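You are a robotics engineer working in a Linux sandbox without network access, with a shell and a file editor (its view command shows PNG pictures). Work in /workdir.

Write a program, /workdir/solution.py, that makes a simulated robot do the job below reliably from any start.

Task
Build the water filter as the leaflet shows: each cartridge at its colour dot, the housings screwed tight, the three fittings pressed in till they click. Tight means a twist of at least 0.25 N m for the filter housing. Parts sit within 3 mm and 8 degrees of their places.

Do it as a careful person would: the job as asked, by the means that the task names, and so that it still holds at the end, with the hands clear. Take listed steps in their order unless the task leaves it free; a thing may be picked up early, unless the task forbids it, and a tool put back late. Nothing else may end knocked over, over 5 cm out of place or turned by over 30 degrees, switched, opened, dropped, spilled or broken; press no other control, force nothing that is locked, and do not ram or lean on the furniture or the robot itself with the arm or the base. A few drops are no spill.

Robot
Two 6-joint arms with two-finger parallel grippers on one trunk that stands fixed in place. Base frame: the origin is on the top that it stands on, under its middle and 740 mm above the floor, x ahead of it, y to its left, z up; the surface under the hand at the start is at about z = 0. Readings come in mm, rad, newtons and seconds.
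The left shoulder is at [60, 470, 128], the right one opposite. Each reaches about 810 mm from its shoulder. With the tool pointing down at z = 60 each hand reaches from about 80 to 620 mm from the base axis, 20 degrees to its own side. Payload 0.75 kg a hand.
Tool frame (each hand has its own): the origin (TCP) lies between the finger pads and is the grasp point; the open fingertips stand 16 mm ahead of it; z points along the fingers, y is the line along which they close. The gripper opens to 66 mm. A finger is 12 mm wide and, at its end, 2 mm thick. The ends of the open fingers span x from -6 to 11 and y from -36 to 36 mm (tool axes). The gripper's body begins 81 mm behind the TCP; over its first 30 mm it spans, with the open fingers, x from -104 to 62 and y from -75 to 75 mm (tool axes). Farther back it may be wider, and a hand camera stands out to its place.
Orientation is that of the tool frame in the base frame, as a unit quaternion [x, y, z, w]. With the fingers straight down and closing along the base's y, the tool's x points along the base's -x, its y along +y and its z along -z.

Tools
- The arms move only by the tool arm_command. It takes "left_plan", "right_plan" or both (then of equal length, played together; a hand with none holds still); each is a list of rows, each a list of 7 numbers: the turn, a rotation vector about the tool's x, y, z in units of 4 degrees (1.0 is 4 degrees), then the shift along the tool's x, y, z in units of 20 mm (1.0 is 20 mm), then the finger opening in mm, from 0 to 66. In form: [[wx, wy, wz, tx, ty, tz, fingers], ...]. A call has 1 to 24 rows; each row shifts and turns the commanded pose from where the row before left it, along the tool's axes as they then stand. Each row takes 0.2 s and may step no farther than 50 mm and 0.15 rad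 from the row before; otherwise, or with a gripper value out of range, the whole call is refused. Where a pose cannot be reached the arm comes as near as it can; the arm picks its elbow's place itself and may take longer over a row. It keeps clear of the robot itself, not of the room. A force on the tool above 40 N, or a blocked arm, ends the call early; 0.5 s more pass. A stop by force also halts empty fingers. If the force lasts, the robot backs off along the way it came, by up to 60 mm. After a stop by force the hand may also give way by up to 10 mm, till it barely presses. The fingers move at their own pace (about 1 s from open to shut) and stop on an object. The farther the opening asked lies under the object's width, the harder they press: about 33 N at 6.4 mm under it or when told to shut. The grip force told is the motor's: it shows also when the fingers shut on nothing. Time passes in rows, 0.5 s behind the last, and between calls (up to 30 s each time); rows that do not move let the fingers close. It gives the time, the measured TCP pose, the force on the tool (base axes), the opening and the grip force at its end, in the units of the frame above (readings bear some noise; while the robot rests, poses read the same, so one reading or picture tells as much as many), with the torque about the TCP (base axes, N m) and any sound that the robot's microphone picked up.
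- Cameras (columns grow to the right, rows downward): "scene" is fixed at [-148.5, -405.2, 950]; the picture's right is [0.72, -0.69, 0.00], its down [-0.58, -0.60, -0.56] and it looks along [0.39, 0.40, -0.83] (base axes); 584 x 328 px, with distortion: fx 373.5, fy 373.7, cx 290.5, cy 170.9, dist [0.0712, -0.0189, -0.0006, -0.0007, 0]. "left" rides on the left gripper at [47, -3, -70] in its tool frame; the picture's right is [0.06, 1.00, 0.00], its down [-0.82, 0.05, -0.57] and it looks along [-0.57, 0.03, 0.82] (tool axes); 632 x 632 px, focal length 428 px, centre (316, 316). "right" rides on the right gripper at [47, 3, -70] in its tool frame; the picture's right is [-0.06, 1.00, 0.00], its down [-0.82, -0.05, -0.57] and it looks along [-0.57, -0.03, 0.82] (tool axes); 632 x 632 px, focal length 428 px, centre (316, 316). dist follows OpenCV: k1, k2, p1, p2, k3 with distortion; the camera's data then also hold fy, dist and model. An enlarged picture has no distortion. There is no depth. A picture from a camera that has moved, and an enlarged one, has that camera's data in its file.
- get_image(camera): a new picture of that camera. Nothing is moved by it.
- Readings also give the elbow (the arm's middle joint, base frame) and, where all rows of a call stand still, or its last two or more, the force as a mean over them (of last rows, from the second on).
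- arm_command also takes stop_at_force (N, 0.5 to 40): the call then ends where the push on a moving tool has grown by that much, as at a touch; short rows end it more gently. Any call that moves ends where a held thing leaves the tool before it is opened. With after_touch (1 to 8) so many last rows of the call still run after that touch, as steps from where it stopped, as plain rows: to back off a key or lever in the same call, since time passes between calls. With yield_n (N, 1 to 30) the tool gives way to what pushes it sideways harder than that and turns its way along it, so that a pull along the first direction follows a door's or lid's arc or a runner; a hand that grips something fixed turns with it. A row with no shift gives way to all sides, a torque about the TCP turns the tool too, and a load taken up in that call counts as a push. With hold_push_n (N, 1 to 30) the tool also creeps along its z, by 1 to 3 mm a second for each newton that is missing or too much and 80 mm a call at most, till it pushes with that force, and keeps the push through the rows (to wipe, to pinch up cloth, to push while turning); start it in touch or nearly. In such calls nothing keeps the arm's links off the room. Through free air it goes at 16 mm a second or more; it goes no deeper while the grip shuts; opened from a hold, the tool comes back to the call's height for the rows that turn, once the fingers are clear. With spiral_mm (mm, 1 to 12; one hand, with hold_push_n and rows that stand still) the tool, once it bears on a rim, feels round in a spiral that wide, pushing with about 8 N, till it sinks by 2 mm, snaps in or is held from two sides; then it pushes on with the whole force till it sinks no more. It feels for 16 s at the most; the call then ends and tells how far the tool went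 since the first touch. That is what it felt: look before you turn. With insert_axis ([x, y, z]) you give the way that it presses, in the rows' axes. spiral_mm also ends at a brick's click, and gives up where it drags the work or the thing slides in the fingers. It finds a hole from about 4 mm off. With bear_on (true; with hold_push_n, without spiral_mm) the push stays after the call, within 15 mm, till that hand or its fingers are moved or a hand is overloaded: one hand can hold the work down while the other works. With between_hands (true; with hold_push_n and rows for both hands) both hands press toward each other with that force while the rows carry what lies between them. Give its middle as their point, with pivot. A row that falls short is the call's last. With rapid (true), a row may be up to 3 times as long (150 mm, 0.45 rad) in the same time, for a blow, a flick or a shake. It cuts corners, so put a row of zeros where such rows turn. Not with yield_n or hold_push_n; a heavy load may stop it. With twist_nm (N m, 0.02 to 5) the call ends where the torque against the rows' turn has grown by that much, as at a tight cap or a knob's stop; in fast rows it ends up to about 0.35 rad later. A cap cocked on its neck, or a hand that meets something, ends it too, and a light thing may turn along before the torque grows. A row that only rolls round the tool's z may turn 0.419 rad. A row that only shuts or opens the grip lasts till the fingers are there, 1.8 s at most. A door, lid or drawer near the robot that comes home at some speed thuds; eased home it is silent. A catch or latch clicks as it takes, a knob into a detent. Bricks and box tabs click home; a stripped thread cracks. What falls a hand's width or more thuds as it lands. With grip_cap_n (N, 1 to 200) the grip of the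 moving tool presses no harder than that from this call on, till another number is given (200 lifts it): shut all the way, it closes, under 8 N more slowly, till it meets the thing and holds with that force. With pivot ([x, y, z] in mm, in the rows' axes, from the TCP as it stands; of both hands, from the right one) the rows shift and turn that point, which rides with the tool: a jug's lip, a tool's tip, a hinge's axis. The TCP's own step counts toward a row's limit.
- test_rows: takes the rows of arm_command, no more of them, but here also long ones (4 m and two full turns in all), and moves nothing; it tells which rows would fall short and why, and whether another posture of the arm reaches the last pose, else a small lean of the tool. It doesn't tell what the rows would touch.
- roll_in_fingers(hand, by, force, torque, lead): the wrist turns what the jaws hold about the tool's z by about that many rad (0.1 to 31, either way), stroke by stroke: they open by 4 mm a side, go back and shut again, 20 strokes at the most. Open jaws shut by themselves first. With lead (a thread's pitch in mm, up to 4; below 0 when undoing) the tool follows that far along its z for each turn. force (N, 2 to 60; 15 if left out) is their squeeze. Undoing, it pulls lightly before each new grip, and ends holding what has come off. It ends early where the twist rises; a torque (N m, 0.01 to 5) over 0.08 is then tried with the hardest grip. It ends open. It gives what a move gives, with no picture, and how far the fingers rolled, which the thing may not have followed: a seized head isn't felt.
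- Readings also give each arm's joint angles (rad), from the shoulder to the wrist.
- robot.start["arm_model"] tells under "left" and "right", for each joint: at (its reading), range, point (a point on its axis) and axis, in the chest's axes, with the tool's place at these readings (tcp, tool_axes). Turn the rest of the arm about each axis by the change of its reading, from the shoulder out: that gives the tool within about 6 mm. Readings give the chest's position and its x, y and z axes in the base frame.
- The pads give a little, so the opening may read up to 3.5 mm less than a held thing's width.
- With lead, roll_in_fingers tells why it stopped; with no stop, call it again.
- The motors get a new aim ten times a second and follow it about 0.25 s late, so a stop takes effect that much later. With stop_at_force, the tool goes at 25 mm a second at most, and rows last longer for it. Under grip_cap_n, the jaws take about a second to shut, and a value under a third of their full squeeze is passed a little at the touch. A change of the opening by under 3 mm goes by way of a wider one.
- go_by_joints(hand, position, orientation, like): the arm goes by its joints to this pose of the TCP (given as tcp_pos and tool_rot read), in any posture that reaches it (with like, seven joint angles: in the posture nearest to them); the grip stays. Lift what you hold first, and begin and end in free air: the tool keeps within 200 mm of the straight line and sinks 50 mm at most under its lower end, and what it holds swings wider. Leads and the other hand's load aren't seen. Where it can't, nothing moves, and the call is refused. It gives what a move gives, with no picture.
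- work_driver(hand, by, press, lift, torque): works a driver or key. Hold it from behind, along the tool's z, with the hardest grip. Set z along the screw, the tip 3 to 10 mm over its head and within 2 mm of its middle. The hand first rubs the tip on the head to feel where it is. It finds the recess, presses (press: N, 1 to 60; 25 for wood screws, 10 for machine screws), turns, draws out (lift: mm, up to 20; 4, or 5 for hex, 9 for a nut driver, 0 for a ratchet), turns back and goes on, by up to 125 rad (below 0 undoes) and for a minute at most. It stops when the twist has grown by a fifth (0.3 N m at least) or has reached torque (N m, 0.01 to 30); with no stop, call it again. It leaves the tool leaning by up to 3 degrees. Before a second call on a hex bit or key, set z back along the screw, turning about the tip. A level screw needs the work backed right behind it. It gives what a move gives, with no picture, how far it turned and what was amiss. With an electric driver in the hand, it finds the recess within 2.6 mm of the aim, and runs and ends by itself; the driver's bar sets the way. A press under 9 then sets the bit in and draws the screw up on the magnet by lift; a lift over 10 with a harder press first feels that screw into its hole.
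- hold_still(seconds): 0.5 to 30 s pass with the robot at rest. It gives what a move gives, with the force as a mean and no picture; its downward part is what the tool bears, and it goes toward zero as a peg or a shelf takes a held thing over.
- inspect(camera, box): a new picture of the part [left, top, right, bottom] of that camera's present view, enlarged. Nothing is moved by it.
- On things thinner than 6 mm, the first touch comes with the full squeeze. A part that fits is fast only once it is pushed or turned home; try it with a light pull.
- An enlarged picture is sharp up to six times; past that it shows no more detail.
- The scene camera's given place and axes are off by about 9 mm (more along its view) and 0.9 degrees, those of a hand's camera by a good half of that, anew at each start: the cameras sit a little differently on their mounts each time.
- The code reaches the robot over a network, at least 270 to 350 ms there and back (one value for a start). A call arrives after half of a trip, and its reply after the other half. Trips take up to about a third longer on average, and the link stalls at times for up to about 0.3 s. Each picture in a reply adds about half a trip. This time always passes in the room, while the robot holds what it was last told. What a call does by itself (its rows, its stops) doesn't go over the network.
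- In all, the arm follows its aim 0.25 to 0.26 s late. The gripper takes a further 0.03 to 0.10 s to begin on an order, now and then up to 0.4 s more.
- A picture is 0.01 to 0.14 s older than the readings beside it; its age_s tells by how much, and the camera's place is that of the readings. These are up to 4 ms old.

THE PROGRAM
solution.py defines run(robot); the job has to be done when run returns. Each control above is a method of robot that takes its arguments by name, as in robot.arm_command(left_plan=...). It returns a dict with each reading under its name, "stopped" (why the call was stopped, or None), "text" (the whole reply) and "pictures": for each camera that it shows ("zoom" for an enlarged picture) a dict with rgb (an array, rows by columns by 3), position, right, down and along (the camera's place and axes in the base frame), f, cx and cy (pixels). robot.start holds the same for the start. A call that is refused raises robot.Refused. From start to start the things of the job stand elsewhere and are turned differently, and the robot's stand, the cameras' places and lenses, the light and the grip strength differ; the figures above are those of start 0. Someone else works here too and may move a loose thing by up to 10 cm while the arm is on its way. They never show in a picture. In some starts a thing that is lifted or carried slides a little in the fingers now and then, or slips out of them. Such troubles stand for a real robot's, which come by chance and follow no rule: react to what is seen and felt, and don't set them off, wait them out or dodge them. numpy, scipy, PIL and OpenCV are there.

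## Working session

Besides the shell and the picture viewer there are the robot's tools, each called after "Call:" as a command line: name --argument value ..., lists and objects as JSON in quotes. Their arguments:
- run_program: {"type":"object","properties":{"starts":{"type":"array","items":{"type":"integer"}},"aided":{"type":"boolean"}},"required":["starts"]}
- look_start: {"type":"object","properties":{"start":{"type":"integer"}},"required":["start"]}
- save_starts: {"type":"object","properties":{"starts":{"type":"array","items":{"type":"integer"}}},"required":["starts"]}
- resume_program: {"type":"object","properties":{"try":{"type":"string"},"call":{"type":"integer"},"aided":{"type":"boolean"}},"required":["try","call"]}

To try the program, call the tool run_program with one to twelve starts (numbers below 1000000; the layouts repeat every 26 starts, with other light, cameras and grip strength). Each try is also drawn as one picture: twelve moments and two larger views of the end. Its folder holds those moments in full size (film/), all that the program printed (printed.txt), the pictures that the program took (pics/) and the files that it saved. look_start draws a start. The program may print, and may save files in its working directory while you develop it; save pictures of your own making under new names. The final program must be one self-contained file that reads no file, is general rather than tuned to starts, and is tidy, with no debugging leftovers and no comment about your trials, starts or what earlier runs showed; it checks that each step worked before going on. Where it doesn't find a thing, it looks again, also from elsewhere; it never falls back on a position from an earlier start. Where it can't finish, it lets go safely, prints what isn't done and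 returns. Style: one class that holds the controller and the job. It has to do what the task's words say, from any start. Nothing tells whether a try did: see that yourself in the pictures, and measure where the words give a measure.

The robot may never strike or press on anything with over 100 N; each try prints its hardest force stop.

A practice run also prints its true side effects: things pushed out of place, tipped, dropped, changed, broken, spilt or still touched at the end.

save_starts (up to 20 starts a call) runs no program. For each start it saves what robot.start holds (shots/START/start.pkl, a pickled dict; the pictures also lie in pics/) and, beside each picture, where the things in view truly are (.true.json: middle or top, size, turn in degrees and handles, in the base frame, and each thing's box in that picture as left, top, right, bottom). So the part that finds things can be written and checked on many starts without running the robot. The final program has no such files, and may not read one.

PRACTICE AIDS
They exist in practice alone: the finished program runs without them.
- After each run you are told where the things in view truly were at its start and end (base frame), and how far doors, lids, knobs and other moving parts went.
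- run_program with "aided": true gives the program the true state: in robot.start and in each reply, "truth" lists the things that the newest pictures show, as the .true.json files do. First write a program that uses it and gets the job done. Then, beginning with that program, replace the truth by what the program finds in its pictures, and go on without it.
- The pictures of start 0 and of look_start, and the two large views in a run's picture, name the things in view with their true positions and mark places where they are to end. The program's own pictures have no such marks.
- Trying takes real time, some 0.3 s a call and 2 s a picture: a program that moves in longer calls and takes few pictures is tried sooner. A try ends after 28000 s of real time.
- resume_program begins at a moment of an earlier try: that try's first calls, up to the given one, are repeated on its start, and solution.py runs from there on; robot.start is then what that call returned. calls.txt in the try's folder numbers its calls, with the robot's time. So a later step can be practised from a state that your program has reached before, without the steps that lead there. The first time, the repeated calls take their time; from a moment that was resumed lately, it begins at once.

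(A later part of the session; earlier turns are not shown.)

```bash
cd /workdir/dev; cat src/h_act.py src/i_job.py
```

```text
    # ---- handling

    def grip(self, arm, thing, tool, width):
        """From the stand-off, shuts the fingers on a thing."""
        T = self.where(thing) @ tool
        self.settle(arm, T @ moved(-22 * Z), within=1.5)
        self.slide(arm, T, 6, free=False)
        if norm(place(inverse(T) @ self.tool(arm), 10 * Z) - 10 * Z) > 1.5:
            self.slide(arm, T, 6, free=False)
        say('at grip', twist(inverse(T) @ self.tool(arm)) * [57, 57, 57, 1, 1, 1])
        self.set_fingers(arm, 0)
        say('gap', arm.gap, 'of', width)
        if not width - 4.5 < arm.gap < width + 2:
            self.let_go(arm, opening_for(max(width, arm.gap)))
            raise Setback(f"the fingers missed the {thing.kind.name}")

    def let_go(self, arm, opening=None):
        """Opens the fingers and draws them back."""
        if arm.held:
            arm.held.pose, arm.held = self.where(arm.held), None
        self.set_fingers(arm, opening or opening_for(arm.width))
        self.slide(arm, self.tool(arm) @ STAND_OFF, 8)

    def check_grip(self, arm):
        if arm.gap < arm.width - 5:
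            say('lost', arm.gap, arm.width)
            thing, T = arm.held, self.where(arm.held)
            below = moved(place(T, thing.kind.shape.middle) * (1, 1, 0)) @ thing.kind.rests[0]
            thing.pose, thing.fallen, arm.held = T if self.can_rest(thing, T, 0.18) else below, True, None
            raise Setback(f"the {thing.kind.name} has slipped out of the fingers")

    def lift(self, arm, shifts):
        """Lifts the gripped part. If it stood on a seat and the base comes along, it is set down again."""
        thing, start = arm.held, self.tool(arm)
        seats = [moved(self.offset(arm, seat) * Z) @ seat for kind, seat in self.steps
                 if kind is thing.kind and norm(self.offset(arm, seat)[:2]) < 8]
        thing.fast = bool(seats) and thing.kind.name in PORTS    # unless it pops or comes out
        for shift in shifts:
            self.slide(arm, moved(shift) @ start, 8, free=False)
        if seats and arm.force[2] < -LIGHT_PULL and not self.see_base([self.look(arm)], seats[0][:3, 3]):
            thing.seat = seats[0]
            self.slide(arm, start, 3, free=False)
            raise Setback(f"the {thing.kind.name} holds on to the base")
        thing.fast = False
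        self.check_grip(arm)

    def pick_up(self, thing, endings):
        shifts, table = self.way_out(thing), grip_table(thing.kind.name)
        arm, i = self.first_grip(thing, endings, shifts)
        self.park(self.other(arm))
        self.set_fingers(arm, opening_for(table.widths[i]))
        thing.vain_grips.append(thing.pose @ table.tools[i])
        self.travel(arm, self.reach(arm, thing.pose @ table.tools[i] @ STAND_OFF))
        fit = fit_resting(self.past_others([self.look(arm)], thing), thing.kind, thing.pose, 2)
        if fit.merit < LEAST_MERIT:
            raise Setback(f"the {thing.kind.name} is not where it was")
        thing.pose = fit.pose
        self.grip(arm, thing, table.tools[i], table.widths[i])
        arm.held, arm.hold, arm.width = thing, inverse(table.tools[i]), table.widths[i]
        thing.handled, thing.not_at = True, []
        self.lift(arm, shifts)
        thing.vain_grips = []

    def regrip(self, arm, thing, tool, width):
        """Grips a part that stands on the base."""
        self.park(self.other(arm))
        self.set_fingers(arm, opening_for(width))
        self.travel(arm, self.reach(arm, self.where(thing) @ tool @ STAND_OFF))
        self.see_base([self.look(arm)], thing.seat[:3, 3])
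        fit = fit_resting(self.past_others([arm.view], thing), thing.kind, self.where(thing), 2)
        if fit.match < LEAST_MERIT:
            raise Setback(f"the {thing.kind.name} is not where it was")
        self.base.pose = moved(place(fit.pose - self.where(thing), tool[2, 3] * Z) * (1, 1, 0)) @ self.base.pose
        self.grip(arm, thing, tool, width)

    def put_down(self, arm):
        """Lays the held part on a free spot of the table: as it rests, or else in any way that the grip allows."""
        thing, kind, count = arm.held, arm.held.kind, 2400
        askew = np.arange(count) % 3 == 0
        attitudes = RANDOM.choice(kind.rests, count) @ RANDOM.choice(kind.symmetries, count)
        spots = (moved(RANDOM.uniform((100, -450, 0), (480, 450, 0), (count, 3))) @ spin(Z, RANDOM.choice(SPINS, count))
                 @ pose(RANDOM.normal(0, 0.6, (count, 3)) * askew[:, None]) @ attitudes)
        lowest = apply(spots, kind.points)[..., 2].min(1)
        tips = apply(spots @ inverse(arm.hold), hand_shape(opening_for(arm.width)).skin[:, :3])[..., 2].min(1)
        spots = moved(np.outer(np.clip(lowest - tips + 1, 0.5, 5) - lowest, Z)) @ spots
        room = clearance(apply(spots, kind.points[::5]), self.bodies(but=[thing]), 70.0).min(1)
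        tools = spots[room > 20] @ inverse(arm.hold)
        costs = (abs(spots[:, 1, 3]) / 150 - room / 15 + 20 * askew)[room > 20]
        costs += self.rate(arm, tools, np.full(len(tools), arm.width), [45 * Z], thing)
        if not (costs < np.inf).any():
            raise Setback(f"there is no place to put the {kind.name} down")
        T = tools[costs.argmin()]
        self.park(self.other(arm))
        self.travel(arm, self.reach(arm, moved(45 * Z) @ T))
        self.slide(arm, moved(10 * Z) @ T)
        self.slide(arm, T, 3, free=False)
        thing.fallen = True
        self.let_go(arm)

    def hand_over(self, giver, index, T):
        """Passes the held part, at the pose T, into the other hand, unless it has shifted too far in the fingers."""
        taker, thing, table = self.other(giver), giver.held, grip_table(giver.held.kind.name)
        tool, width = table.tools[index], table.widths[index]
        self.park(taker)
        self.set_fingers(taker, opening_for(width))
        for arm, grip in ((giver, inverse(giver.hold)), (taker, tool @ STAND_OFF)):
            self.travel(arm, self.reach(arm, T @ grip))
            self.check_grip(giver)
            self.see_hold(giver, [self.look(arm)])
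            T = self.where(thing)
            if not len(partners(table, np.array([index]), inverse(giver.hold), giver.width, berth=0.3)):
                return
        self.grip(taker, thing, tool, width)
        taker.held, taker.hold, taker.width, giver.held = thing, inverse(tool), width, None
        self.let_go(giver)
        self.check_grip(taker)

    def carrying(self, arm, seat, height):
        """The tool pose that has the held part so high over its seat."""
        return self.base.pose @ moved(height * Z) @ seat @ inverse(arm.hold)

    def offset(self, arm, seat):
        """Where the held part is from its seat, in the base's axes."""
        return (inverse(self.base.pose) @ self.where(arm.held) - seat)[:3, 3]

    def skew(self, arm, seat):
        """The angle by which the held part is turned from its seat."""
        turn = twist(inverse(self.base.pose @ seat) @ self.where(arm.held))
        return norm(turn[:2] if arm.held.kind.is_round else turn[:3])

    def sight_seat(self, arm, seat):
        """Finds the held part and its seat in the arm's latest view. Gives what see_hold and see_base say."""
        self.check_grip(arm)
        seen = self.see_hold(arm, [arm.view]), self.see_base([arm.view], seat[:3, 3])
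        say('offset', '' if all(seen) else seen, self.offset(arm, seat), 'tilt', np.degrees(twist(inverse(self.base.pose @ seat) @ self.where(arm.held))[:3]))
        return seen

    def lower(self, arm, seat, height, sway=0.0, free=False):
        """Lowers the held part to a height over its seat.

        The wrist, which has the least play, centres the part first, and may sway it in circles to find the opening.
        """
        miss, frames = self.offset(arm, seat), chain(arm.build, arm.q)
        lever = 1000 * joint_torques(arm.build, frames, self.where(arm.held)[:3, 3], self.base.pose[:3, :2].T) * WRIST
        steering = np.linalg.solve(lever.T @ lever + 900 * np.eye(6), lever.T).T
        centred, shares = arm.q - miss[:2] @ steering, paced(16 if sway else abs(miss[2] - height) / 3)
        down = self.reach(arm, moved(np.outer(shares, (height - miss[2]) * Z)) @ tool_pose(arm.build, centred))
        circles = sway * spin(Z, 6 * np.pi * shares)[:, :2, 0] * ramp(shares, 1, 0.9)[:, None]
        self.drive(arm, [centred, *(down + circles @ steering)], free, fine=True)
        say('lowered to', height, self.offset(arm, seat), arm.force, 'sway' * bool(sway))

    def hover(self, arm, seat):
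        """Brings the held part over its seat and looks at both. Says whether the base was seen there."""
        self.park(self.other(arm))
        self.travel(arm, self.reach(arm, self.carrying(arm, seat, arm.held.kind.rims[0] + 20)))
        snap(self, 'hover ' + arm.held.kind.name)
        self.look(arm)
        return self.sight_seat(arm, seat)[1]

    def enter(self, arm, seat, rim):
        """Brings the held part a little way past the height at which it may catch on a rim."""
        kind = arm.held.kind
        for tries_left in (2, 1, 0):
            if self.leeway(arm, self.reach(arm, self.carrying(arm, seat, kind.drop)), arm.gap, self.bodies(arm)) < -4.5:
                raise Setback(f"the {kind.name} has shifted in the fingers")
            self.settle(arm, self.carrying(arm, seat, rim + 12), arm.hold[:3, 3])
            self.lower(arm, seat, rim + 7, free=True)
            part_seen, base_seen = self.sight_seat(arm, seat)
            doubtful = tries_left and (not part_seen or base_seen is False)
            if doubtful or self.skew(arm, seat) > 0.06 or norm(self.offset(arm, seat)[:2]) > 4:
                continue
            self.lower(arm, seat, rim + 3, free=True)
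            for sway in (0, 1.2, 2.0):
                self.lower(arm, seat, max(rim - 9, kind.drop - 4), sway)
                self.sight_seat(arm, seat)
                offset, skew = self.offset(arm, seat), self.skew(arm, seat)
                if arm.held.fast or offset[2] < max(rim - 5, kind.drop + 1) and norm(offset[:2]) < 3 and skew < 0.1:
                    return
                self.slide(arm, moved(3 * Z) @ self.tool(arm), free=False)
                if skew > 0.12:
                    break
            self.slide(arm, moved(17 * Z) @ self.tool(arm), 6, free=False)
        raise Setback(f"the {kind.name} does not go in")

    def turn(self, arm, thing, angle):
        """Turns a gripped housing down its thread, slowly near the seal. Says whether a torque stopped it."""
        start, axis, height, angles = self.tool(arm), self.where(thing), thing.seat[2, 3] - DECK, [0.0]
        while angles[-1] < angle:
            angles.append(min(angles[-1] + (0.03 if height - angles[-1] * LEAD < SEAL_TOP + 0.3 else 0.12), angle))
        angles = np.array(angles)
        path = self.reach(arm, axis @ pose(np.outer(-angles, Z), np.outer(-angles * LEAD, Z)) @ inverse(axis) @ start)
        aims = self.leads(arm, path)[0][1:] + bearing(arm.build, path, 8)
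        stopped = self.send(arm, aims[[0, 0]]) or self.send(arm, aims[1:], twist_nm=0.2)
        turned = angles[norm(path - arm.q, axis=1).argmin()]
        thing.seat = moved(-min(turned * LEAD, height - SEAL_TOP) * Z) @ thing.seat
        say('turned', turned, 'of', angle, 'height', thing.seat[2, 3] - DECK, arm.force, arm.torque, arm.gap)
        return stopped is not None

    def twisting(self, arm):
        """The torque with which the hand twists clockwise, seen from above, with the friction of its own joints."""
        return arm.torque @ arm.reading[:3, :3] @ self.tool(arm)[2, :3]

    def tighten(self, arm, thing, torque):
        """Twists a gripped housing on in small steps. Says whether it stood up to the torque.

        The hand bears on the housing meanwhile, or the base would turn along.
        """
        start, axis, angle = self.tool(arm), self.where(thing), 0.01
        ends = self.reach(arm, axis @ spin(Z, np.array([0, -PROOF_TURN])) @ inverse(axis) @ start)
        lead = np.clip((ends[1] - arm.q) / 0.005, -1, 1) * arm.play
        while angle < PROOF_TURN:
            q = ends[0] + angle / PROOF_TURN * (ends[1] - ends[0])
            if self.send(arm, [self.eased(arm, q) + lead + bearing(arm.build, q, 11 + 50 * angle)] * 5):
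                break
            say('proof', angle, arm.force, arm.torque, self.twisting(arm))
            if self.twisting(arm) > torque:
                return True
            angle += np.clip((torque - self.twisting(arm)) / 9, 0.01, 0.035)
        return False

    # ---- the steps of the job

    def holder(self, thing):
        return next((arm for arm in self.arms if arm.held is thing), None)

    def take_in_hand(self, thing, seat):
        """Gets a part into a grip with which it can be seated. Gives the arm, and the seat turned to suit that grip."""
        seats = seat @ thing.kind.symmetries
        if not self.holder(thing):
            self.locate(thing)
        endings = {arm.name: self.ending_costs(arm, thing, seat) for arm in self.arms}
        if not self.holder(thing):
            self.pick_up(thing, endings)
        for passes in range(6):
            arm = self.holder(thing)
            grip = _, tool, width = arm, inverse(arm.hold), arm.width
            costs = self.seating_costs(arm, thing, seats, tool, np.full(len(seats), width))
            costs += awkwardness(thing.kind, tool, width)
            way = self.passing(thing, grip, endings[self.other(arm).name]) if costs.min() > PASSING_COST else None
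            if costs.min() < (way[0] + PASSING_COST * (1 + passes) if way else np.inf):
                return arm, seats[costs.argmin()]
            way = way or self.passing_twice(thing, grip, endings[arm.name])
            if way:
                snap(self, 'pass ' + thing.kind.name)
                self.hand_over(arm, *way[1:])
        self.put_down(self.holder(thing))
        raise Setback(f"there is no way to bring the {thing.kind.name} to its place")

    def screw_down(self, thing):
        """Turns a housing that stands on its neck, stroke by stroke, till it is tight."""
        arm, width, tools = self.best_stroke(thing)
        stroke, frictions = SPINS[len(tools) - 1] - PROOF_TURN, [0.1]
        for _ in range(int(22 / stroke) + 4):
            self.regrip(arm, thing, tools[0], width)
            if self.turn(arm, thing, stroke) or self.twisting(arm) > np.median(frictions) + 0.2:
                thing.fast = self.tighten(arm, thing, np.median(frictions) + TIGHT)
            else:
                frictions.append(self.twisting(arm))
            self.let_go(arm, opening_for(width))
            if thing.fast:
                return
        raise Setback("the housing does not come tight")

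    def press_home(self, arm, seat):
        """Presses the held fitting into its port, harder each time, till it clicks."""
        for height, sway in ((-3, 0), (-6, 0), (2, 0), (-7, 1.2), (-11, 1.2)):
            if not arm.held.fast:
                self.lower(arm, seat, height, sway)

    def adjust(self, thing):
        """Grips a fitting that stands in its port, swivels it the right way and presses it home.

        Where that is not enough, or has not been before, it is pulled out to be put in anew.
        """
        table, stray = grip_table(thing.kind.name), abs(stray_turn(thing))
        seat = pose((twist(thing.seat)[2] - stray_turn(thing)) * Z, PORTS[thing.kind.name])
        thing.pose = self.where(thing)
        arm, i = self.first_grip(thing, {arm.name: self.ending_costs(arm, thing, seat) for arm in self.arms}, [45 * Z])
        self.regrip(arm, thing, table.tools[i], table.widths[i])
        arm.held, arm.hold, arm.width, thing.seat = thing, inverse(table.tools[i]), table.widths[i], None
        if stray < MOST_SWIVEL:
            self.slide(arm, self.carrying(arm, seat, self.offset(arm, seat)[2]), free=False)
            self.press_home(arm, seat)
        if not thing.fast or stray > (MOST_STRAY if thing.adjusted else MOST_SWIVEL):
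            self.lift(arm, [45 * Z])
            raise Setback(f"the {thing.kind.name} has to be put in anew")
        thing.seat, thing.adjusted = seat, True
        self.let_go(arm)

    def put_in(self, thing, seat):
        """Fetches a part, puts it on its seat and lets go."""
        kind, (arm, seat) = thing.kind, self.take_in_hand(thing, seat)
        if not self.hover(arm, seat):
            self.find_base(seat[:3, 3], arm)
            self.hover(arm, seat)
        thing.fast = False
        for rim in kind.rims:
            self.enter(arm, seat, rim)
        snap(self, 'in ' + kind.name)
        if kind.name in PORTS:
            self.press_home(arm, seat)
        for sway in (0, 1.5):
            if kind.name not in PORTS and self.offset(arm, seat)[2] > kind.drop + 2.5:
                self.lower(arm, seat, kind.drop - 2, sway)
        self.sight_seat(arm, seat)
        if not thing.fast and (not -4 < self.offset(arm, seat)[2] < kind.drop + 5 or self.skew(arm, seat) > 0.15):
            raise Setback(f"the {kind.name} sticks")
        thing.seat = moved(THREAD_TOP * Z) @ seat if kind is HOUSING else seat
        self.let_go(arm)

    def check_seat(self, thing):
        """Makes sure that a part sits where it was put, and notes how. If it does not, it counts as loose again."""
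        miss = self.examine(thing)
        if miss is None or norm(miss[:3]) > 0.085 or norm(miss[3:]) > 2.6:
            miss = self.examine(thing)
        if miss is not None and angle_between(untwist(miss)[:3, 2], Z) < 0.105 and norm(miss[3:5]) < 2.8:
            thing.seat = thing.seat @ spin(Z, miss[2])
            if abs(miss[5]) < 2.5:
                return
            if thing.kind.name in FASTENED:
                thing.seat, thing.fast = moved(miss[5] * Z) @ thing.seat, False
                return
        thing.pose = self.where(thing) @ (UPRIGHT if miss is None else untwist(miss))
        thing.seat, thing.fast, thing.fallen = None, False, True
        raise Setback(f"the {thing.kind.name} does not sit right")

    def recover(self, arm):
        """After a setback, notes what a hand has lost, lets go of what is seated and draws the hand away."""
        with contextlib.suppress(Setback):
            if arm.held:
                self.check_grip(arm)
                if arm.held.seat is not None:
                    self.let_go(arm)
        with contextlib.suppress(Setback):
            if not arm.held and arm.opening == 0:
                self.set_fingers(arm, opening_for(arm.gap))
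            for _ in range(7):
                T = self.tool(arm)
                ways = np.array([T, moved(20 * Z) @ T] + ([] if arm.held else [T @ moved(-20 * Z)]))
                rooms = self.leeway(arm, joints_for(arm.build, ways), arm.gap, self.bodies(arm), self.load(arm), 2)
                if rooms[0] > 8:
                    break
                self.slide(arm, ways[1 + rooms[1:].argmax()], 6, free=False)

    def make_room(self, thing):
        """Moves a loose part that is in the way of a thing, or the spout, which may lie over one that does not show."""
        hiders = [other for other in self.things if other.kind is SPOUT and other is not thing and other.seat is None]
        for other in (hiders if thing.pose is NOWHERE else self.neighbours(thing, 50.0))[:1]:
            self.locate(other)
            self.pick_up(other, {arm.name: grip_table(other.kind.name).costs for arm in self.arms})
            self.put_down(self.holder(other))

    def install(self, thing, seat):
        """Puts a part in its place and makes it fast. After a setback it tries again, and in other ways."""
        for attempt in range(ATTEMPTS):
            self.whim = min(attempt, 3.0)
            self.left.aim_known = self.right.aim_known = False    # rounding errors add up over many rows
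            try:
                for arm in self.arms:
                    if arm.held and (arm.held is not thing or attempt % 3 == 0):
                        self.put_down(arm)
                if thing.seat is None and not self.holder(thing):
                    if attempt in (3, 6, 9):
                        self.find_base(seat[:3, 3], self.nearer(self.base))
                    if attempt in (2, 5, 8):
                        self.make_room(thing)
                    if attempt in (4, 7, 10) and not thing.handled:
                        thing.pose, thing.not_at = NOWHERE, [thing.pose]
                if thing.seat is None:
                    self.put_in(thing, seat)
                self.check_seat(thing)
                if not is_done(thing):
                    snap(self, 'screw' if thing.kind is HOUSING else 'adjust')
                    (self.screw_down if thing.kind is HOUSING else self.adjust)(thing)
                    self.check_seat(thing)
                if is_done(thing):
                    return
            except (Setback, self.robot.Refused) as setback:
                print("Setback:", setback)
                say('SETBACK', setback)
                if thing.fast and thing.seat is None:    # a fitting whose catch has taken is in its port
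                    thing.seat = seat
                snap(self, 'setback')
                for arm in self.arms:
                    self.recover(arm)
                if attempt:
                    self.park_both()
        raise Setback(f"the {thing.kind.name} could not be put in")

    def prepare(self):
        """Calibrates the arms, finds the things and lists the steps of the leaflet as (part, seat) pairs."""
        for step in (self.calibrate, self.take_stock, self.read_dots):
            for attempts_left in (2, 1, 0):
                try:
                    colours = step()
                    break
                except Setback as setback:
                    print("Setback:", setback)
                    if not attempts_left:
                        raise
        kinds = [SEAL] * 3 + [CARTRIDGES[colour] for colour in colours] + [HOUSING] * 3 + [ELBOW, STOPPER, SPOUT]
        self.steps = list(zip(kinds, moved(NECKS * 3 + list(PORTS.values()))))

    def open_steps(self):
        done = [thing for thing in self.things if is_done(thing)]
        return [(kind, seat) for kind, seat in self.steps
                if not any(thing.kind is kind and norm((thing.seat - seat)[:2, 3]) < 1 for thing in done)]

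    def build(self):
        """Does the whole job. Whatever comes of it, the hands end empty and clear of the work."""
        try:
            self.prepare()
            for _ in range(len(self.steps) + len(PORTS)):    # a fitting may come loose again
                for kind, seat in self.open_steps()[:1]:
                    snap(self, 'before ' + kind.name)
                    spare = [thing for thing in self.things if thing.kind is kind and not is_done(thing)]
                    self.install(min(spare, key=lambda thing: norm((thing.pose - self.base.pose)[:3, 3])), seat)
        except Setback as setback:
            print("Giving up:", setback)
        for arm in self.arms:
            for step in (self.put_down, self.put_down, self.put_down, self.let_go):
                with contextlib.suppress(Setback):
                    if arm.held:
                        step(arm)
        self.park_both()
        undone = ", ".join(kind.name for kind, _ in self.open_steps()) if self.steps else "everything"
        print(f"Not done: {undone}" if undone else "The filter is built.")


def run(robot):
    FilterBuilder(robot).build()
```

```bash
cd /workdir/dev; cat src/f_look.py | head -170; W=140 ./ev 039_141 | grep -n -B22 -A25 "does not go in" | head -120
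```

```text
    # ---- looking

    def look(self, arm):
        """A view from the arm's camera. The camera's place in it is also the finest reading of the arm's pose."""
        picture = self.robot.get_image(camera=arm.name)["pictures"][arm.name]
        turn = Rotation.from_matrix(np.transpose([picture[key] for key in ("right", "down", "along")])).as_rotvec()
        reading = pose(turn, picture["position"]) @ inverse(arm.drawn.mount)
        arm.q, arm.picture = joints_for(arm.drawn, reading, 1), picture
        arm.trim = 0.8 * arm.trim + 0.2 * (reading - arm.reading)[:3, 3]
        arm.view = make_view(picture, self.tool(arm), arm.build.mount, arm.gap)
        return arm.view

    def viewpoints(self, arm, targets, distances, slant, count=600):
        """Random postures from which the camera has one of the targets just above the fingertips."""
        tilt, swing, roll = RANDOM.random((3, count)) ** [[0.5], [1], [1]] * [[slant], [2 * np.pi], [2 * np.pi]]
        cameras = (moved(RANDOM.choice(np.atleast_2d(targets), count)) @ spin(Z, swing) @ spin(X, np.pi - tilt)
                   @ spin(Z, roll) @ moved(-np.outer(RANDOM.uniform(*distances, count), Z)) @ spin(X, -0.27))
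        q = joints_for(arm.build, cameras @ inverse(arm.build.mount), 2)
        return q[joint_room(q) > 0.1]

    def only_clear(self, arm, postures, berth=20.0):
        return postures[self.leeway(arm, postures, arm.gap, self.bodies(arm), self.load(arm), 3) > berth]

    def tour(self, arm, postures):
        """Views from the postures, the nearest first."""
        postures = list(postures)
        while postures:
            self.travel(arm, postures.pop(norm((np.array(postures) - arm.q) * JOINT_REACH, axis=1).argmin()))
            yield self.look(arm)

    def sight_fingers(self, arm, pictures):
        views = [make_view(picture, np.eye(4), arm.build.mount, None) for picture in pictures]
        fit = max((fit_pose(views, finger_outline(WIDE_OPEN), np.eye(4), arm.build.mount, BUILD_SPREAD[7] * share)
                   for share in (1, 1, 0.3)), key=lambda fit: fit.quality)
        return make_sighting(arm.name, None, views[0], fit, (0.002, 0.1))

    def sight_base(self, view):
        """Searches a view, also one from an arm that is not yet calibrated, for the base. Gives its fit or None."""
        guesses = likely_poses([view], BASE.shape, False, BASE.rests[0], np.array([50, -300]), np.array([600, 300]), 2)
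        fits = [fit_pose([view], BASE.shape, T @ spin(Z, half), T, (0.04, 0.04, 0.04, 6, 6, 12))
                for T in guesses for half in (0, np.pi)]
        fits = [fit for fit in fits if fit.quality > 0.6 and fit.count > 300]
        return max(fits, key=lambda fit: fit.quality + colour_score([view], BASE.shape, fit.pose) / 2, default=None)

    def novel_viewpoint(self, arm, base, used, eager):
        """A posture with the base in view. An eager choice goes far to be unlike the postures already used."""
        if base is None or not used:
            choice = self.viewpoints(arm, TABLE_MIDDLE if base is None else base[:3, 3], (400, 480), 0.5, 3000)
        else:
            choice = self.viewpoints(arm, apply(base, NECKS) / 2 + base[:3, 3] / 2, (220, 420), 0.75, 4000)
        choice = self.only_clear(arm, choice[:400], 38 if len(used) < 3 else 20)
        novelty = norm((choice[:, None] - np.array(used + [arm.q])) * (4, 3, 2, 1.5, 1.5, 0.6), axis=-1).min(1)
        return choice[np.argmax(novelty * eager - norm((choice - arm.q) * JOINT_REACH, axis=1) / 400)]

    def calibrate(self):
        """Learns the true build of both arms and where their cameras sit, from many views of the base."""
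        sightings, base = {}, None
        for arm in self.arms:
            self.park(arm)
        for arm, wanted in ((self.left, 8), (self.right, 9), (self.left, 9)):
            self.park(self.other(arm))
            pictures, strays = [], 0
            while len(used := [s.q for s in sightings.values() if s.hand == arm.name and s.q is not None]) < wanted:
                if len(pictures) > 2 * wanted or strays > 2:
                    raise Setback("the base is not to be seen at rest")
                self.travel(arm, self.novel_viewpoint(arm, base, used, bool(pictures)))
                view = self.look(arm)
                pictures.append(arm.picture)
                if len(used) in (0, 5):
                    sightings[arm.name] = self.sight_fingers(arm, pictures[-6:])
                    view = make_view(arm.picture, self.tool(arm), inverse(sightings[arm.name].pose), arm.gap)
                fit = self.sight_base(view)
                if fit and base is None:
                    base = levelled(fit.pose)
                limits = np.repeat((0.35, 110 if len(used) < 4 else 20), 3)
                if fit and (abs(twist(inverse(base) @ fit.pose)) > limits).any():
                    strays += 1
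                elif fit:
                    sightings[len(sightings)] = make_sighting(arm.name, arm.q, view, fit, (0.0005, 0.15))
                    builds, base, misses = calibrate(list(sightings.values()), base)
                    self.left.build, self.right.build = builds.values()
        if np.sort(misses)[-3] > 8 or misses[-1] > 8:
            raise Setback("the views of the base do not agree")
        self.base = self.note(BASE, base)

    def note(self, kind, T):
        self.things.append(Record(kind=kind, pose=T, seat=None, fast=False, fallen=False, handled=False,
                                  adjusted=False, not_at=[], vain_grips=[]))
        return self.things[-1]

    def survey(self, arm, count=7):
        """Views from above that together cover the arm's side of the table, most of it twice."""
        self.park(self.other(arm))
        spots = np.array(box(range(-40, 721, 40), -arm.build.side * np.arange(-20, 621, 40), (0, 100)), float)
        spots = spots[clearance(spots, FIXTURES) > 0]
        choice = self.only_clear(arm, self.viewpoints(arm, spots[spots[:, 2] == 0], (400, 470), 0.3, 1000))
        cameras = tool_pose(arm.build, choice) @ arm.build.mount
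        covers = pixel(arm.view.free, project(arm.view, apply(inverse(cameras), spots)))
        covers &= angle_between(cameras[:, None, :3, 3] - spots, Z) < 0.65
        wanted, chosen = np.ones(len(spots)), []
        for _ in range(count):
            chosen.append(np.argmax(covers @ wanted))
            wanted[covers[chosen[-1]]] *= 0.25
            covers[chosen[-1]] = False
        return list(self.tour(arm, choice[chosen]))

    def past_others(self, views, thing):
        """Tells the views what may hide a thing from them, and where they show things that are known already."""
        hands = [(hand_shape(round(arm.gap)), self.tool(arm)) for arm in self.arms]
        for view in views:
            fresh = [hand for arm, hand in zip(self.arms, hands[::-1]) if arm.view is view]
            view.hidden_by, vacant = self.bodies(but=[thing], keep_out=False) + fresh, view.free.astype(np.uint8)
            for other in self.things:
                if other is not thing and other.kind.name not in ("base", "board", "bar", "spout"):
                    blot_out(vacant, view, apply(self.where(other), other.kind.points))
            view.vacant = vacant > 0
        return views

    def can_rest(self, thing, T, slack):
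        """Whether a thing at T would lie on something, and not inside it by more than the share slack."""
        if thing.kind is LEAFLET:    # it stands on the table and faces the robot
            return (angle_between(T[:3, 1], T[:3, 3]) < 1
                    and (apply(T, thing.kind.points)[:, :2] < self.table[1] + 50).all())
        if thing.kind is BOARD:
            return True
        if thing.kind.name in PORTS and T[2, 2] > 0.8:    # a fitting may stand in a hole, the spout nowhere else
            depth = -clearance(T[:3, 3], [(BOARD.solid, other.pose) for other in self.things if other.kind is BOARD])
            in_hole = min(abs(depth - STEM), norm(T[:3, 3] - place(self.base.pose, PORTS[thing.kind.name]))) < 8
            if in_hole or thing.kind is SPOUT:
                return in_hole
        middle = place(T, thing.kind.shape.middle * Z)
        points = np.r_[[middle, middle + 10 * Z], apply(T, thing.kind.points)]
        room = np.minimum(clearance(points, self.bodies(but=[thing], keep_out=False)), points[:, 2])
        return room[0] > -3 and room[1] > -6 and room.min() < 7 and (room < -5).mean() < slack

    def discover(self, views, thing, low, high, least=LEAST_MERIT):
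        """Searches the views for a thing between the corners low and high. Says whether it was found."""
        kind, views = thing.kind, self.past_others(views, thing)
        low = np.maximum(low, self.table[0])
        high = np.maximum(np.minimum(high, self.table[1]), low + 30)
        taken = [self.where(other) for other in self.things if other.kind is kind and other is not thing]
        girth = min(np.ptp(kind.points[:, :2], axis=0))

        def possible(T, slack):
            return self.can_rest(thing, T, slack) and all(
                norm(place(T - other, kind.shape.middle)) > 0.8 * girth for other in taken + thing.not_at)

        guesses = [T for cue, rest in itertools.product(kind.cues, kind.rests)
                   for T in likely_poses(views, cue, kind.is_round, rest, low, high, 7 * len(kind.cues))
                   if possible(T, 0.3)]
        guesses.sort(key=lambda T: -promise(views, kind, T))
        fits = [fit_resting(views, kind, T, askew=thing.fallen) for T in guesses[:6]]
        merits = [fit.merit * shown(views, kind, fit.pose) * possible(fit.pose, 0.18) for fit in fits]
        say('discover', kind.name, [(round(merits[k], 2), place(fits[k].pose, kind.shape.middle).round()) for k in np.argsort(merits)[::-1][:3]])
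        if max(merits, default=0) > least:
            thing.pose = fits[np.argmax(merits)].pose
        return max(merits, default=0) > least

    def take_stock(self):
        """Finds the walls and everything on the table."""
        kinds = [LEAFLET, BOARD, BOARD, *[HOUSING] * 3, *CARTRIDGES.values(), *[SEAL] * 3, ELBOW, SPOUT, STOPPER]
        self.things = [self.base]
        missing, views = [self.note(kind, NOWHERE) for kind in kinds], []
        for _ in range(3):
            views += self.survey(self.left) + self.survey(self.right)
            self.table = np.array([(-60, table_edge(views, 1, -520, -700)),
                                   (table_edge(views, 0, 670, 800), table_edge(views, 1, 560, 720))])
            missing = [thing for thing in missing if not self.discover(views, thing, *self.table)]
            if all(thing.kind is STOPPER or thing.kind is ELBOW for thing in missing):
                break
133-[341] lowered to 10.00 [-2.3 -2.48 15.18] [-0.9 -0.6 3.7] sway
134-[341] offset [-1.4 -1.35 15.23] tilt [-0.11 0.49 0.72]
135-[344] lowered to 10.00 [-2.78 -1.26 15.47] [-0.3 -1.4 3.2] sway
136-[344] offset [-1.44 -1.38 15.3] tilt [-0.05 0.27 1.09]
137-[350] lowered to 23 [1.49 -0.39 21.93] [-0.3 -0.6 -2.5] 
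138-[350] offset [1.57 -0.04 21.87] tilt [0.39 0.34 0.24]
139-[352] lowered to 19 [-0.67 0.96 19.51] [1.2 -0.1 -1.1] 
140-[354] lowered to 10.00 [-0.92 -0.32 15.32] [0.1 -0.7 0.5] 
141-[354] offset [-0.92 -0. 15.32] tilt [-0.14 0.12 -0.36]
142-[357] lowered to 10.00 [-0.68 -1.71 15.53] [-0.4 -0.5 2.3] sway
143-[357] offset [-1.3 -0.07 15.28] tilt [-0.69 0.64 0.29]
144-[360] lowered to 10.00 [-0.63 -0.44 15.38] [-2.1 -1. 0.8] sway
145-[360] offset [-0.85 0.21 15.27] tilt [-1.03 0.69 0.84]
146-[367] lowered to 23 [0.88 0.75 23.17] [-0.9 -1.3 -1.5] 
147-[367] offset [1.64 -0.35 23.04] tilt [0.12 0.09 1.29]
148-[369] lowered to 19 [-1.07 0.76 18.46] [1. 1.4 -1.4] 
149-[371] lowered to 10.00 [-0.61 -1.96 14.95] [-0.3 0.5 0.4] 
150-[371] offset [-0.1 -1.11 15.01] tilt [-0.13 0.11 1.32]
151-[374] lowered to 10.00 [-0.54 -3.32 15.29] [-1.1 0.1 3.1] sway
152-[374] offset [-0.05 -1.28 15.21] tilt [-0.37 0.65 1.73]
153-[377] lowered to 10.00 [-0.43 -1.96 15.33] [-2. 0. -0.2] sway
154-[377] offset [0.03 -1.06 15.29] tilt [-0.75 0.72 1.89]
155:[379] SETBACK the housing does not go in
156-[379] SNAP setback
157-[385] SNAP hover housing
158-[386] offset [0.39 0.24 117.33] tilt [0.3 -0.42 -0.39]
159-[389] lowered to 107 [0.93 0.12 102.67] [-1.5 -0.1 -1.7] 
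160-[389] offset [1.44 -0.48 102.37] tilt [0.51 -0.01 0.51]
161-[391] lowered to 103 [-0.78 0.42 103.43] [2.2 2. -1.1] 
162-[393] lowered to 91 [1.81 -1.16 93.19] [-1. -0.5 -1.5] 
163-[393] offset [1.41 -1.48 93.71] tilt [0.22 0.03 1.]
164-[397] lowered to 23 [0.18 0.1 24.34] [-0.2 0.2 -1.6] 
165-[397] offset [0.45 0.12 24.73] tilt [0.17 -0.28 -0.39]
166-[399] lowered to 19 [1.67 -0.56 20.23] [-0.8 -0.7 -0.2] 
167-[401] lowered to 10.00 [-0.56 -2.84 15.13] [-2.7 -3.4 2.9] 
168-[401] offset [-0.22 -1.08 15.22] tilt [-0.16 0.09 -0.36]
169-[404] lowered to 10.00 [-0.71 -1.24 15.14] [-1.4 -0.5 0.3] sway
170-[404] offset [-0.4 -0.78 15.12] tilt [-0.22 0.14 -0.43]
171-[407] lowered to 10.00 [-1.82 -1.32 15.16] [0.9 0.9 2.7] sway
172-[407] offset [-0.8 -0.31 15.12] tilt [-0.07 0.23 -0.21]
173-[412] lowered to 23 [0.05 -0.46 22.53] [-0.9 -1.5 -2.1] 
174-[412] offset [0.18 -1.07 22.5] tilt [0.39 -0.73 -0.2]
175-[414] lowered to 19 [1.07 0.17 17.47] [0.8 0.4 -0.7] 
176-[416] lowered to 10.00 [-0.91 -1.84 15.19] [-0.9 0.1 0.5] 
177-[416] offset [-0.99 -1.55 15.16] tilt [-0.18 -0.16 -0.2]
178-[419] lowered to 10.00 [-1.04 -1.82 15.14] [-1.1 0.9 0.5] sway
179-[419] offset [-0.77 -1.55 15.12] tilt [-0.3 0.03 0.08]
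180-[422] lowered to 10.00 [-1.38 -1.31 15.4] [-1.4 -2.4 1.8] sway
```

```bash
cd /workdir/dev; cat src/g_plan.py; cat ed.py; cat build.py; cat m6.py
```

```text
    # ---- choosing grips

    def rate(self, arm, tools, widths, shifts, thing):
        """The cost of each tool pose for gripping a thing that is moved by the shifts; infinite where it won't do."""
        ways = [tools, tools @ moved(-14 * Z), tools @ STAND_OFF, *(moved(shift) @ tools for shift in shifts)]
        q, bodies = joints_for(arm.build, np.array(ways), 2), self.bodies(but=[thing])
        inside = np.where(np.ptp(q, axis=0).max(-1) < 1.2, joint_room(q).min(0), -1)
        comfort = np.where(inside > 0, 4.0, 0)
        for width, postures in itertools.product(set(widths), q):
            some = np.flatnonzero((widths == width) & (comfort > 1))
            room, need = self.rooms(arm, postures[some], opening_for(width), bodies, far=26.0)
            comfort[some] = np.minimum(comfort[some], (room / need).min(1))
        lean = angle_between(tools[:, :3, 2], -Z)
        costs = 2 * ramp(inside, 0.25, 0) + 5 * ramp(comfort, 4, 1) ** 2 + 1.5 * lean ** 2
        costs += 16 * ramp(q[..., 2].min(0), 0.95, 0.5) ** 2    # an arm at full stretch cannot correct,
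        costs += 4 * ramp(q[..., 2].max(0), 2.35, 2.6)          # and a folded one is stopped short of its own foot
        return np.where(comfort > 1, costs + self.whim * RANDOM.random(len(costs)), np.inf)

    def way_out(self, thing):
        """The shifts by which a thing comes free: straight up, or first out from under what hangs over it."""
        boards = [other for other in self.things if other.kind is BOARD or other.kind is BAR]
        points, bodies = apply(thing.pose, thing.kind.points), self.bodies(but=[thing, *boards])
        least = min(clearance(points + 4 * Z, bodies).min(), 3) - 0.5
        for length in (0, 30, 70, 120, 170):
            ways = [np.array([4 * Z, 4 * Z + aside, 45 * Z + aside])
                    for aside in length * spin(Z, SPINS if length else SPINS[:1])[:, :3, 0]]
            rooms = np.array([clearance(points + np.linspace(way[:2], way[1:], 25).reshape(-1, 1, 3), bodies).min(1)
                              for way in ways])
            if (rooms.min(1) > least).any():
                return ways[np.argmax(np.where(rooms.min(1) > least, rooms.mean(1), -np.inf))][0 if length else 2:]
        return np.array([45 * Z])

    def picking_costs(self, arm, thing, shifts):
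        """For each grip in the part's table, the cost of picking it up with that grip."""
        table, lowest = grip_table(thing.kind.name), apply(thing.pose, thing.kind.points)[:, 2].min()
        sunk = sum(level - lowest for level in (0, BOARD_TOP) if 0 < level - lowest < 4.5)
        tools = moved(sunk * Z) @ thing.pose @ table.tools     # a part that seems sunk shows where the top truly is
        costs = self.rate(arm, tools, table.widths, shifts, thing) + table.costs
        return costs + sum(5 * ramp(norm(twist(inverse(T) @ tools)[:, :3], axis=1), 1, 0) for T in thing.vain_grips)

    def seating_costs(self, arm, thing, seat, tools, widths):
        return self.rate(arm, self.base.pose @ moved(thing.kind.drop * Z) @ seat @ tools, widths,
                         [(thing.kind.rims[0] + 20) * Z], thing)

    def ending_costs(self, arm, thing, seat):
        """For each grip in the part's table, the cost of seating it with that grip."""
        table = grip_table(thing.kind.name)
        least = np.full(table.groups.max() + 1, np.inf)
        np.minimum.at(least, table.groups, self.seating_costs(arm, thing, seat, table.tools, table.widths))
        return least[table.groups] + table.costs + table.awkward

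    def meeting(self, thing, grips):
        """A pose in which both arms can hold a part, each with its (arm, tool, width); None if there is none."""
        poses = pose(Rotation.random(2500, random_state=RANDOM).as_rotvec(),
                     RANDOM.uniform((170, -130, 170), (430, 130, 340), (2500, 3))) @ moved(-thing.kind.shape.middle)
        postures = [joints_for(arm.build, np.array([poses @ tool, poses @ tool @ STAND_OFF]), 2)
                    for arm, tool, _ in grips]
        inside = joint_room(np.concatenate(postures)).min(0)
        costs = poses[:, 2, 3] / 200 + 2 * ramp(inside, 0.4, 0) + sum(abs(q[0, :, 3:]).sum(1) for q in postures) / 4
        for i in [i for i in np.argsort(costs) if inside[i] > 0.1][:60]:
            if all(self.leeway(arm, q[:, i], opening_for(width), self.bodies(but=[thing])
                               + self.arm_bodies(self.other(arm), others[0, i], width)[1:],
                               apply(inverse(tool), thing.kind.points), 3).min() > 20
                   for (arm, tool, width), q, others in zip(grips, postures, postures[::-1])):
                return poses[i]
        return None

    def passing(self, thing, grip, costs):
        """The best way to pass a part on from a grip, given the other hand's costs: (cost, index, pose) or None."""
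        table, (arm, tool, width) = grip_table(thing.kind.name), grip
        choice = partners(table, np.flatnonzero(costs < np.inf), tool, width)
        costs = costs + 1.5 * (1 + table.tools[:, :3, 2] @ tool[:3, 2])
        for i in sorted(choice, key=lambda i: costs[i])[:8]:
            T = self.meeting(thing, [grip, (self.other(arm), table.tools[i], table.widths[i])])
            if T is not None:
                return costs[i], i, T
        return None

    def passing_twice(self, thing, grip, costs):
        """As passing, but such that the first hand can take the part back with a grip of finite cost."""
        table = grip_table(thing.kind.name)
        between, choice = np.full(len(costs), np.inf), partners(table, np.arange(len(costs)), *grip[1:])
        for i in np.argsort(costs + RANDOM.random(len(costs)))[:5]:
            some = partners(table, choice, table.tools[i], table.widths[i])
            crowding = table.tools[some, :3, 2] @ table.tools[i, :3, 2]
            between[some] = np.minimum(between[some], costs[i] + table.costs[some] + crowding)
        return self.passing(thing, grip, between)

    def first_grip(self, thing, endings, shifts):
        """The arm and the grip with which to pick a part up, so that it is seated with the fewest changes of hand."""
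        table = grip_table(thing.kind.name)
        picks = np.array([self.picking_costs(arm, thing, shifts) for arm in self.arms])
        totals = picks + np.minimum([endings[arm.name] for arm in self.arms], 6 * PASSING_COST)
        order = [divmod(k, picks.shape[1]) for k in np.argsort(picks + 2 * RANDOM.random(picks.shape), axis=None)[:14]
                 if picks.flat[k] < np.inf]
        say('grips', (picks < np.inf).sum(1), [(e < np.inf).sum() for e in endings.values()], (totals < np.inf).sum(1), totals.min())
        for changes, (k, i) in itertools.product((1, 2), order):
            arm, plan = self.arms[k], self.passing if changes == 1 else self.passing_twice
            last = endings[self.other(arm).name if changes == 1 else arm.name]
            if picks[k, i] + PASSING_COST * changes + last.min() < totals.min() - 3:
                way = plan(thing, (arm, table.tools[i], table.widths[i]), last)
                totals[k, i] = min(totals[k, i], picks[k, i] + PASSING_COST * changes + (way[0] if way else np.inf))
        if totals.min() == np.inf:
            raise Setback(f"there is no way to grip the {thing.kind.name}")
        k, i = divmod(totals.argmin(), totals.shape[1])
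        say('pick', self.arms[k].name, table.widths[i], 'cost', picks[k, i], totals.min(), 'lean', np.degrees(angle_between((thing.pose @ table.tools[i])[:3, 2], -Z)), shifts[-1])
        return self.arms[k], i

    def best_stroke(self, thing):
        """The arm, the jaws' width and the row of grips through which a housing on its neck is best turned."""
        table, strokes = grip_table(thing.kind.name), []
        for arm in self.arms:
            tools = self.where(thing) @ table.tools
            costs, q = self.rate(arm, tools, table.widths, [], thing), joints_for(arm.build, tools)
            for group in set(table.groups[table.costs < 2]):
                run = []
                for i in np.tile(np.flatnonzero(table.groups == group)[::-1], 2):
                    run = run[-23:] + [i] if run and abs(q[i] - q[run[-1]]).max() < 0.6 else [i]
                    run = run * bool(costs[i] < np.inf)
                    if len(run) > 2:
                        lean = angle_between(tools[i, :3, 2], -Z)
                        cost = 20 / (len(run) - 1) + costs[run].max() / 2 + 3 * lean - table.widths[i] / 10
                        strokes.append((cost, arm, run))
        if not strokes:
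            raise Setback("there is no way to turn the housing")
        _, arm, run = min(strokes, key=lambda stroke: stroke[0])
        say('stroke', arm.name, table.widths[run[0]], len(run), 'lean', np.degrees(angle_between(table.tools[run[0], :3, 2], -Z)))
        return arm, table.widths[run[0]], table.tools[run]

import re,glob
def sub(f,a,b,n=1):
    p=glob.glob(f'/workdir/dev/src/{f}*.py')[0]; s=open(p).read(); assert s.count(a)>=1,(f,a); assert n==0 or s.count(a)==n,(f,a,s.count(a)); open(p,'w').write(s.replace(a,b))
def put(text,after=None):
    """replaces the def/method of the same name, or inserts it after another"""
    text=text.strip('\n')+'\n'; m=re.search(r'^( *)def (\w+)\(',text,re.M); ind,name=m.groups()
    for p in sorted(glob.glob('/workdir/dev/src/*.py')):
        s=open(p).read(); m=re.search(rf'^(?:{ind}@.*\n)?{ind}def {after or name}\(.*\n(?:(?:\n)*{ind} .*\n)*',s,re.M)
        if m:
            s=s[:m.end()]+('\n' if ind else '\n\n')+text+s[m.end():] if after else s[:m.start()]+text+s[m.end():]
            open(p,'w').write(s); return
    raise KeyError(after or name)
def cut(name,ind='    '):
    for p in sorted(glob.glob('/workdir/dev/src/*.py')):
        s=open(p).read(); m=re.search(rf'^{ind}def {name}\(.*\n(?:(?:\n)*{ind} .*\n)*\n*',s,re.M)
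        if m: open(p,'w').write(s[:m.start()]+s[m.end():]); return
    raise KeyError(name)
#!/usr/bin/env python3
"""build.py final | build.py MAINFILE [run tag]: writes solution.py"""
import sys,glob,re,pickle,base64,zlib
src=''.join(open(f).read() for f in sorted(glob.glob('/workdir/dev/src/*.py')))
if sys.argv[1]=='final':
    src=''.join(l for l in src.splitlines(True) if not re.match(r'\s*(say|snap|keep)\(',l))
else:
    src+=open('/workdir/dev/wrap.py').read()
    if len(sys.argv)>2:
        S=[s for s in pickle.load(open(sys.argv[2] if '.pkl' in sys.argv[2] else f'/workdir/runs/{sys.argv[2]}/log.pkl','rb'))['snaps'] if s[1]==sys.argv[3] or str(s[0])==sys.argv[3]][0]
        src+=f"import base64, zlib\nSTATE = zlib.decompress(base64.b64decode({base64.b64encode(zlib.compress(S[2]))!r}))\n"; print('resume at call',S[0])
    else: src+="STATE = None\n"
    src+=open('/workdir/dev/'+sys.argv[1]).read()
open('/workdir/solution.py','w').write(src); compile(src,'solution.py','exec'); print(len(src.splitlines()),'lines')
def verdict(job):
    """true end state, in the base's frame (aided runs)"""
    job.robot.get_image(camera='scene'); tr=job.robot.truth
    if not tr: return
    yaw=lambda t:t['yaw']
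    b=[t for t in tr if t['name']=='water filter base'][0]; B=inverse(pose(np.radians(yaw(b))*Z,np.multiply(b['centre'],(1,1,0))))
    say('END',[(t['name'].split()[0][:3]+t['name'].split()[-1][:3],*place(B,t['centre']).round().astype(int).tolist(),int(yaw(t)-yaw(b))%360) for t in tr if 'yaw' in t and not any(w in t['name'] for w in('base','board','leaflet'))])
def main(job):
    if STATE: FilterBuilder.prepare=lambda s:0; restore(job,STATE); job.read(job.robot.start); [job.look(a) for a in job.arms]
    job.build(); verdict(job)
```

```bash
cd /workdir/dev; W=140 ./ev 039_141 | sed -n '181,260p'; grep -n "HOUSING\b" src/c_parts.py | head; sed -n '/^HOUSING/,/^$/p' src/c_parts.py | head -30
```

```text
[422] offset [-1. -1.15 15.34] tilt [-0.64 0.36 0.42]
[427] lowered to 23 [-0.42 1.74 21.89] [0.6 -0.3 -1.3] 
[427] offset [-0.24 1.58 21.89] tilt [-0.03 0.27 -0.22]
[429] lowered to 19 [-0.12 -0.08 19.29] [1.1 1.7 -1.2] 
[431] lowered to 10.00 [-1.04 -1.48 14.89] [0.3 -0.7 2.2] 
[431] offset [-0.74 -0.43 14.81] tilt [-0.17 0.13 -0.02]
[431] SNAP in housing
[431] offset [-0.74 -0.43 14.81] tilt [-0.17 0.13 -0.02]
[440] examined housing [-0.06 -0.08 -0. 0.07 -0.13 -0.1] 0.71 0.74
[440] SNAP screw
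[440] stroke left 54 22 lean 0.00
[447] at grip [0.2 0.08 -0.16 0.24 -0.01 0.64]
[448] gap 52.90 of 54
[451] turned 5.30 of 5.30 height 11.47 [2.5 -3.7 7.] [-0.28 0.08 0.11] 53.00
[463] at grip [0.12 0.47 0.02 0.76 0.07 -2.]
[464] gap 53.20 of 54
[467] turned 5.30 of 5.30 height 8.94 [2.6 -5.8 6.7] [0.24 -0.04 0.09] 53.20
[475] at grip [0.14 0.14 0.07 -0.28 -0.5 -0.25]
[476] gap 53.00 of 54
[479] turned 5.30 of 5.30 height 6.41 [0.8 -2.7 3.6] [0.13 -0.31 0.07] 53.00
[490] at grip [0.1 0.32 -0.18 0.72 -0.14 -2.06]
[491] gap 53.40 of 54
[494] robot: stopped in row 20 (left hand): the torque grew by the amount asked; the commanded pose is now the measured one
[494] turned 3.09 of 5.30 height 5.00 [1.5 -0.2 0.5] [-0.02 0.08 -0.35] 53.40
[495] proof 0.01 [1.2 -3. 6.4] [0.13 0.12 0.09] 0.09
[496] proof 0.05 [-1.1 -0.7 4.3] [-0.06 0.08 0.35] 0.35
[497] proof 0.06 [-0.5 -1. 3.2] [-0.1 0.09 0.28] 0.28
[498] proof 0.08 [0.2 -1.1 6.7] [0. 0.09 0.26] 0.26
[499] proof 0.11 [-1. 1.2 4.8] [-0.09 -0.03 0.21] 0.21
[500] proof 0.13 [0. -1.4 8.9] [0.11 -0.1 0.5] 0.50
[507] examined housing [0.25 -0.01 -0. -0.04 0.17 -0.48] 0.67 0.67
[507] SNAP before housing
[514] grips [0 241] [648, 696] [0 241] 3.43
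[514] pick right 54 cost 1.10 3.43 lean 14.67 [0. 0. 45.]
[522] at grip [0.63 -0.38 -0.23 -1.98 -2.09 -3.38]
[523] gap 53.30 of 54
[525] SNAP hover housing
[526] offset (True, None) [2.56 -0.4 119.18] tilt [0.1 1.38 0.14]
[531] SNAP hover housing
[532] offset (True, None) [-2.92 -1.17 119.16] tilt [0.78 -1.73 -0.16]
[535] lowered to 107 [-0.84 -0.14 109.] [0.5 0.7 -0.3] 
[535] offset (True, None) [-0.8 -0.12 109.] tilt [0.11 -0.18 0.02]
[537] lowered to 103 [0.8 0.17 100.54] [0.2 0.1 -1.7] 
[539] lowered to 91 [-1. 0.21 92.11] [0.7 1.8 -0.2] 
[539] offset [-0.97 0.19 92.12] tilt [-0.05 0.11 -0.05]
[542] lowered to 23 [0.63 1.36 21.91] [-0.9 -1.6 -1.9] 
[542] offset [-0.93 -2.41 21.21] tilt [2.27 -0.62 0.59]
[544] lowered to 19 [-0.97 -0. 18.11] [0.1 0.1 -0.9] 
[546] lowered to 10.00 [-2.09 -2.98 13.9] [-0.1 0.9 1.4] 
[546] offset [0.02 0.52 14.01] tilt [-0.33 -0.04 0.42]
[546] SNAP in housing
[546] offset [0.02 0.53 14.01] tilt [-0.33 -0.05 0.43]
[552] examined housing [-0.06 -0.07 0. 0.1 -0.3 0.75] 0.70 0.71
[552] SNAP screw
[552] stroke right 54 22 lean 0.00
[558] at grip [0.12 0.11 0.12 -0.37 -0.05 -0.24]
[559] gap 53.20 of 54
[562] turned 5.30 of 5.30 height 11.47 [-0.2 -0.2 4.2] [0.29 -0.26 0.09] 53.20
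[572] at grip [0.17 -0.01 0.12 0.25 -0.45 -0.47]
[573] gap 52.90 of 54
[576] turned 5.28 of 5.30 height 8.95 [1.2 2.2 3.9] [0.15 -0.28 0.09] 53.10
[586] at grip [-0.01 -0.36 -0.31 -1.34 -1.3 2.28]
[587] gap 53.10 of 54
[590] turned 5.30 of 5.30 height 6.42 [2.8 3.1 7.2] [-0.1 0.23 0.06] 53.10
[601] at grip [0.03 0.3 0.09 0.57 -0.52 -0.43]
[602] gap 52.90 of 54
[605] robot: stopped in row 19 (right hand): the torque grew by the amount asked; the commanded pose is now the measured one
[605] turned 3.06 of 5.30 height 5.00 [-0.2 2. 0.6] [-0.1 0.02 -0.1] 52.90
[606] proof 0.01 [0.5 1.2 3.6] [0.18 0.31 0.21] 0.23
[607] proof 0.04 [0.3 -0.9 1.2] [0.33 0.2 0.45] 0.46
[608] proof 0.05 [2.2 -0.1 4.] [0.18 0.27 0.45] 0.46
[609] proof 0.06 [1.7 0.7 6.] [0.16 0.24 0.46] 0.47
[616] examined housing [-0.1 0. -0. -0.24 0.07 0.96] 0.64 0.66
[616] SNAP before housing
[621] grips [0 283] [168, 720] [0 283] 0.00
[621] pick right 34 cost 0.00 0.00 lean 0.20 [0. 0. 45.]
[628] at grip [0.05 -0.12 0.04 0.26 -1.16 -1.]
[629] gap 32.40 of 34
[632] SNAP hover housing
[633] offset [0.94 0.05 115.73] tilt [0.41 -0.55 -0.25]
187:HOUSING = make_kind("housing", housing_shape(), [UPRIGHT, LYING, INVERTED], (BOARD_TOP, 0), True,
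230:PARTS = {kind.name: kind for kind in (SEAL, *CARTRIDGES.values(), HOUSING, ELBOW, STOPPER, SPOUT)}
HOUSING = make_kind("housing", housing_shape(), [UPRIGHT, LYING, INVERTED], (BOARD_TOP, 0), True,
                    solid=lathe([(0, 27), (104, 27), (104, 17), (120, 17)]), rims=(100, 16), drop=THREAD_TOP,
                    grips=grips(113 * Z, 34, 0) + grips(90 * Z, 54, 1) + grips(50 * Z, 54, 3) + grips(12 * Z, 54, 4))
ELBOW = make_kind("elbow", elbow_shape(), [LYING, inverse(LYING), UPRIGHT, INVERTED], (0, BOARD_TOP), rims=(STEM,),
                  grips=grips(33 * Z, 18, 0) + grips(19 * Z, 18, 1, depth=10.5) + grips(4.5 * Z, 10, 3, depth=12)
                  + grips((0, -19, 32), 14, 2, spin(X, np.pi / 2), depth=11))
STOPPER = make_kind("stopper", stopper_shape(), [UPRIGHT, LYING, INVERTED], (0, BOARD_TOP), True, rims=(STEM,),
                    grips=grips(25.5 * Z, 18, 0, depth=10.5) + grips(4.5 * Z, 8, 3, depth=12))
SPOUT = make_kind("spout", spout_shape(), [spin(Y, 1.635), spin(Y, -1.635)], (0, 12), rims=(STEM,),
                  cue=spout_shape(hook=False),
                  grips=grips(28 * Z, 26, 0) + grips(62 * Z, 10, 1, depth=11) + grips(105 * Z, 10, 2, depth=12))
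```

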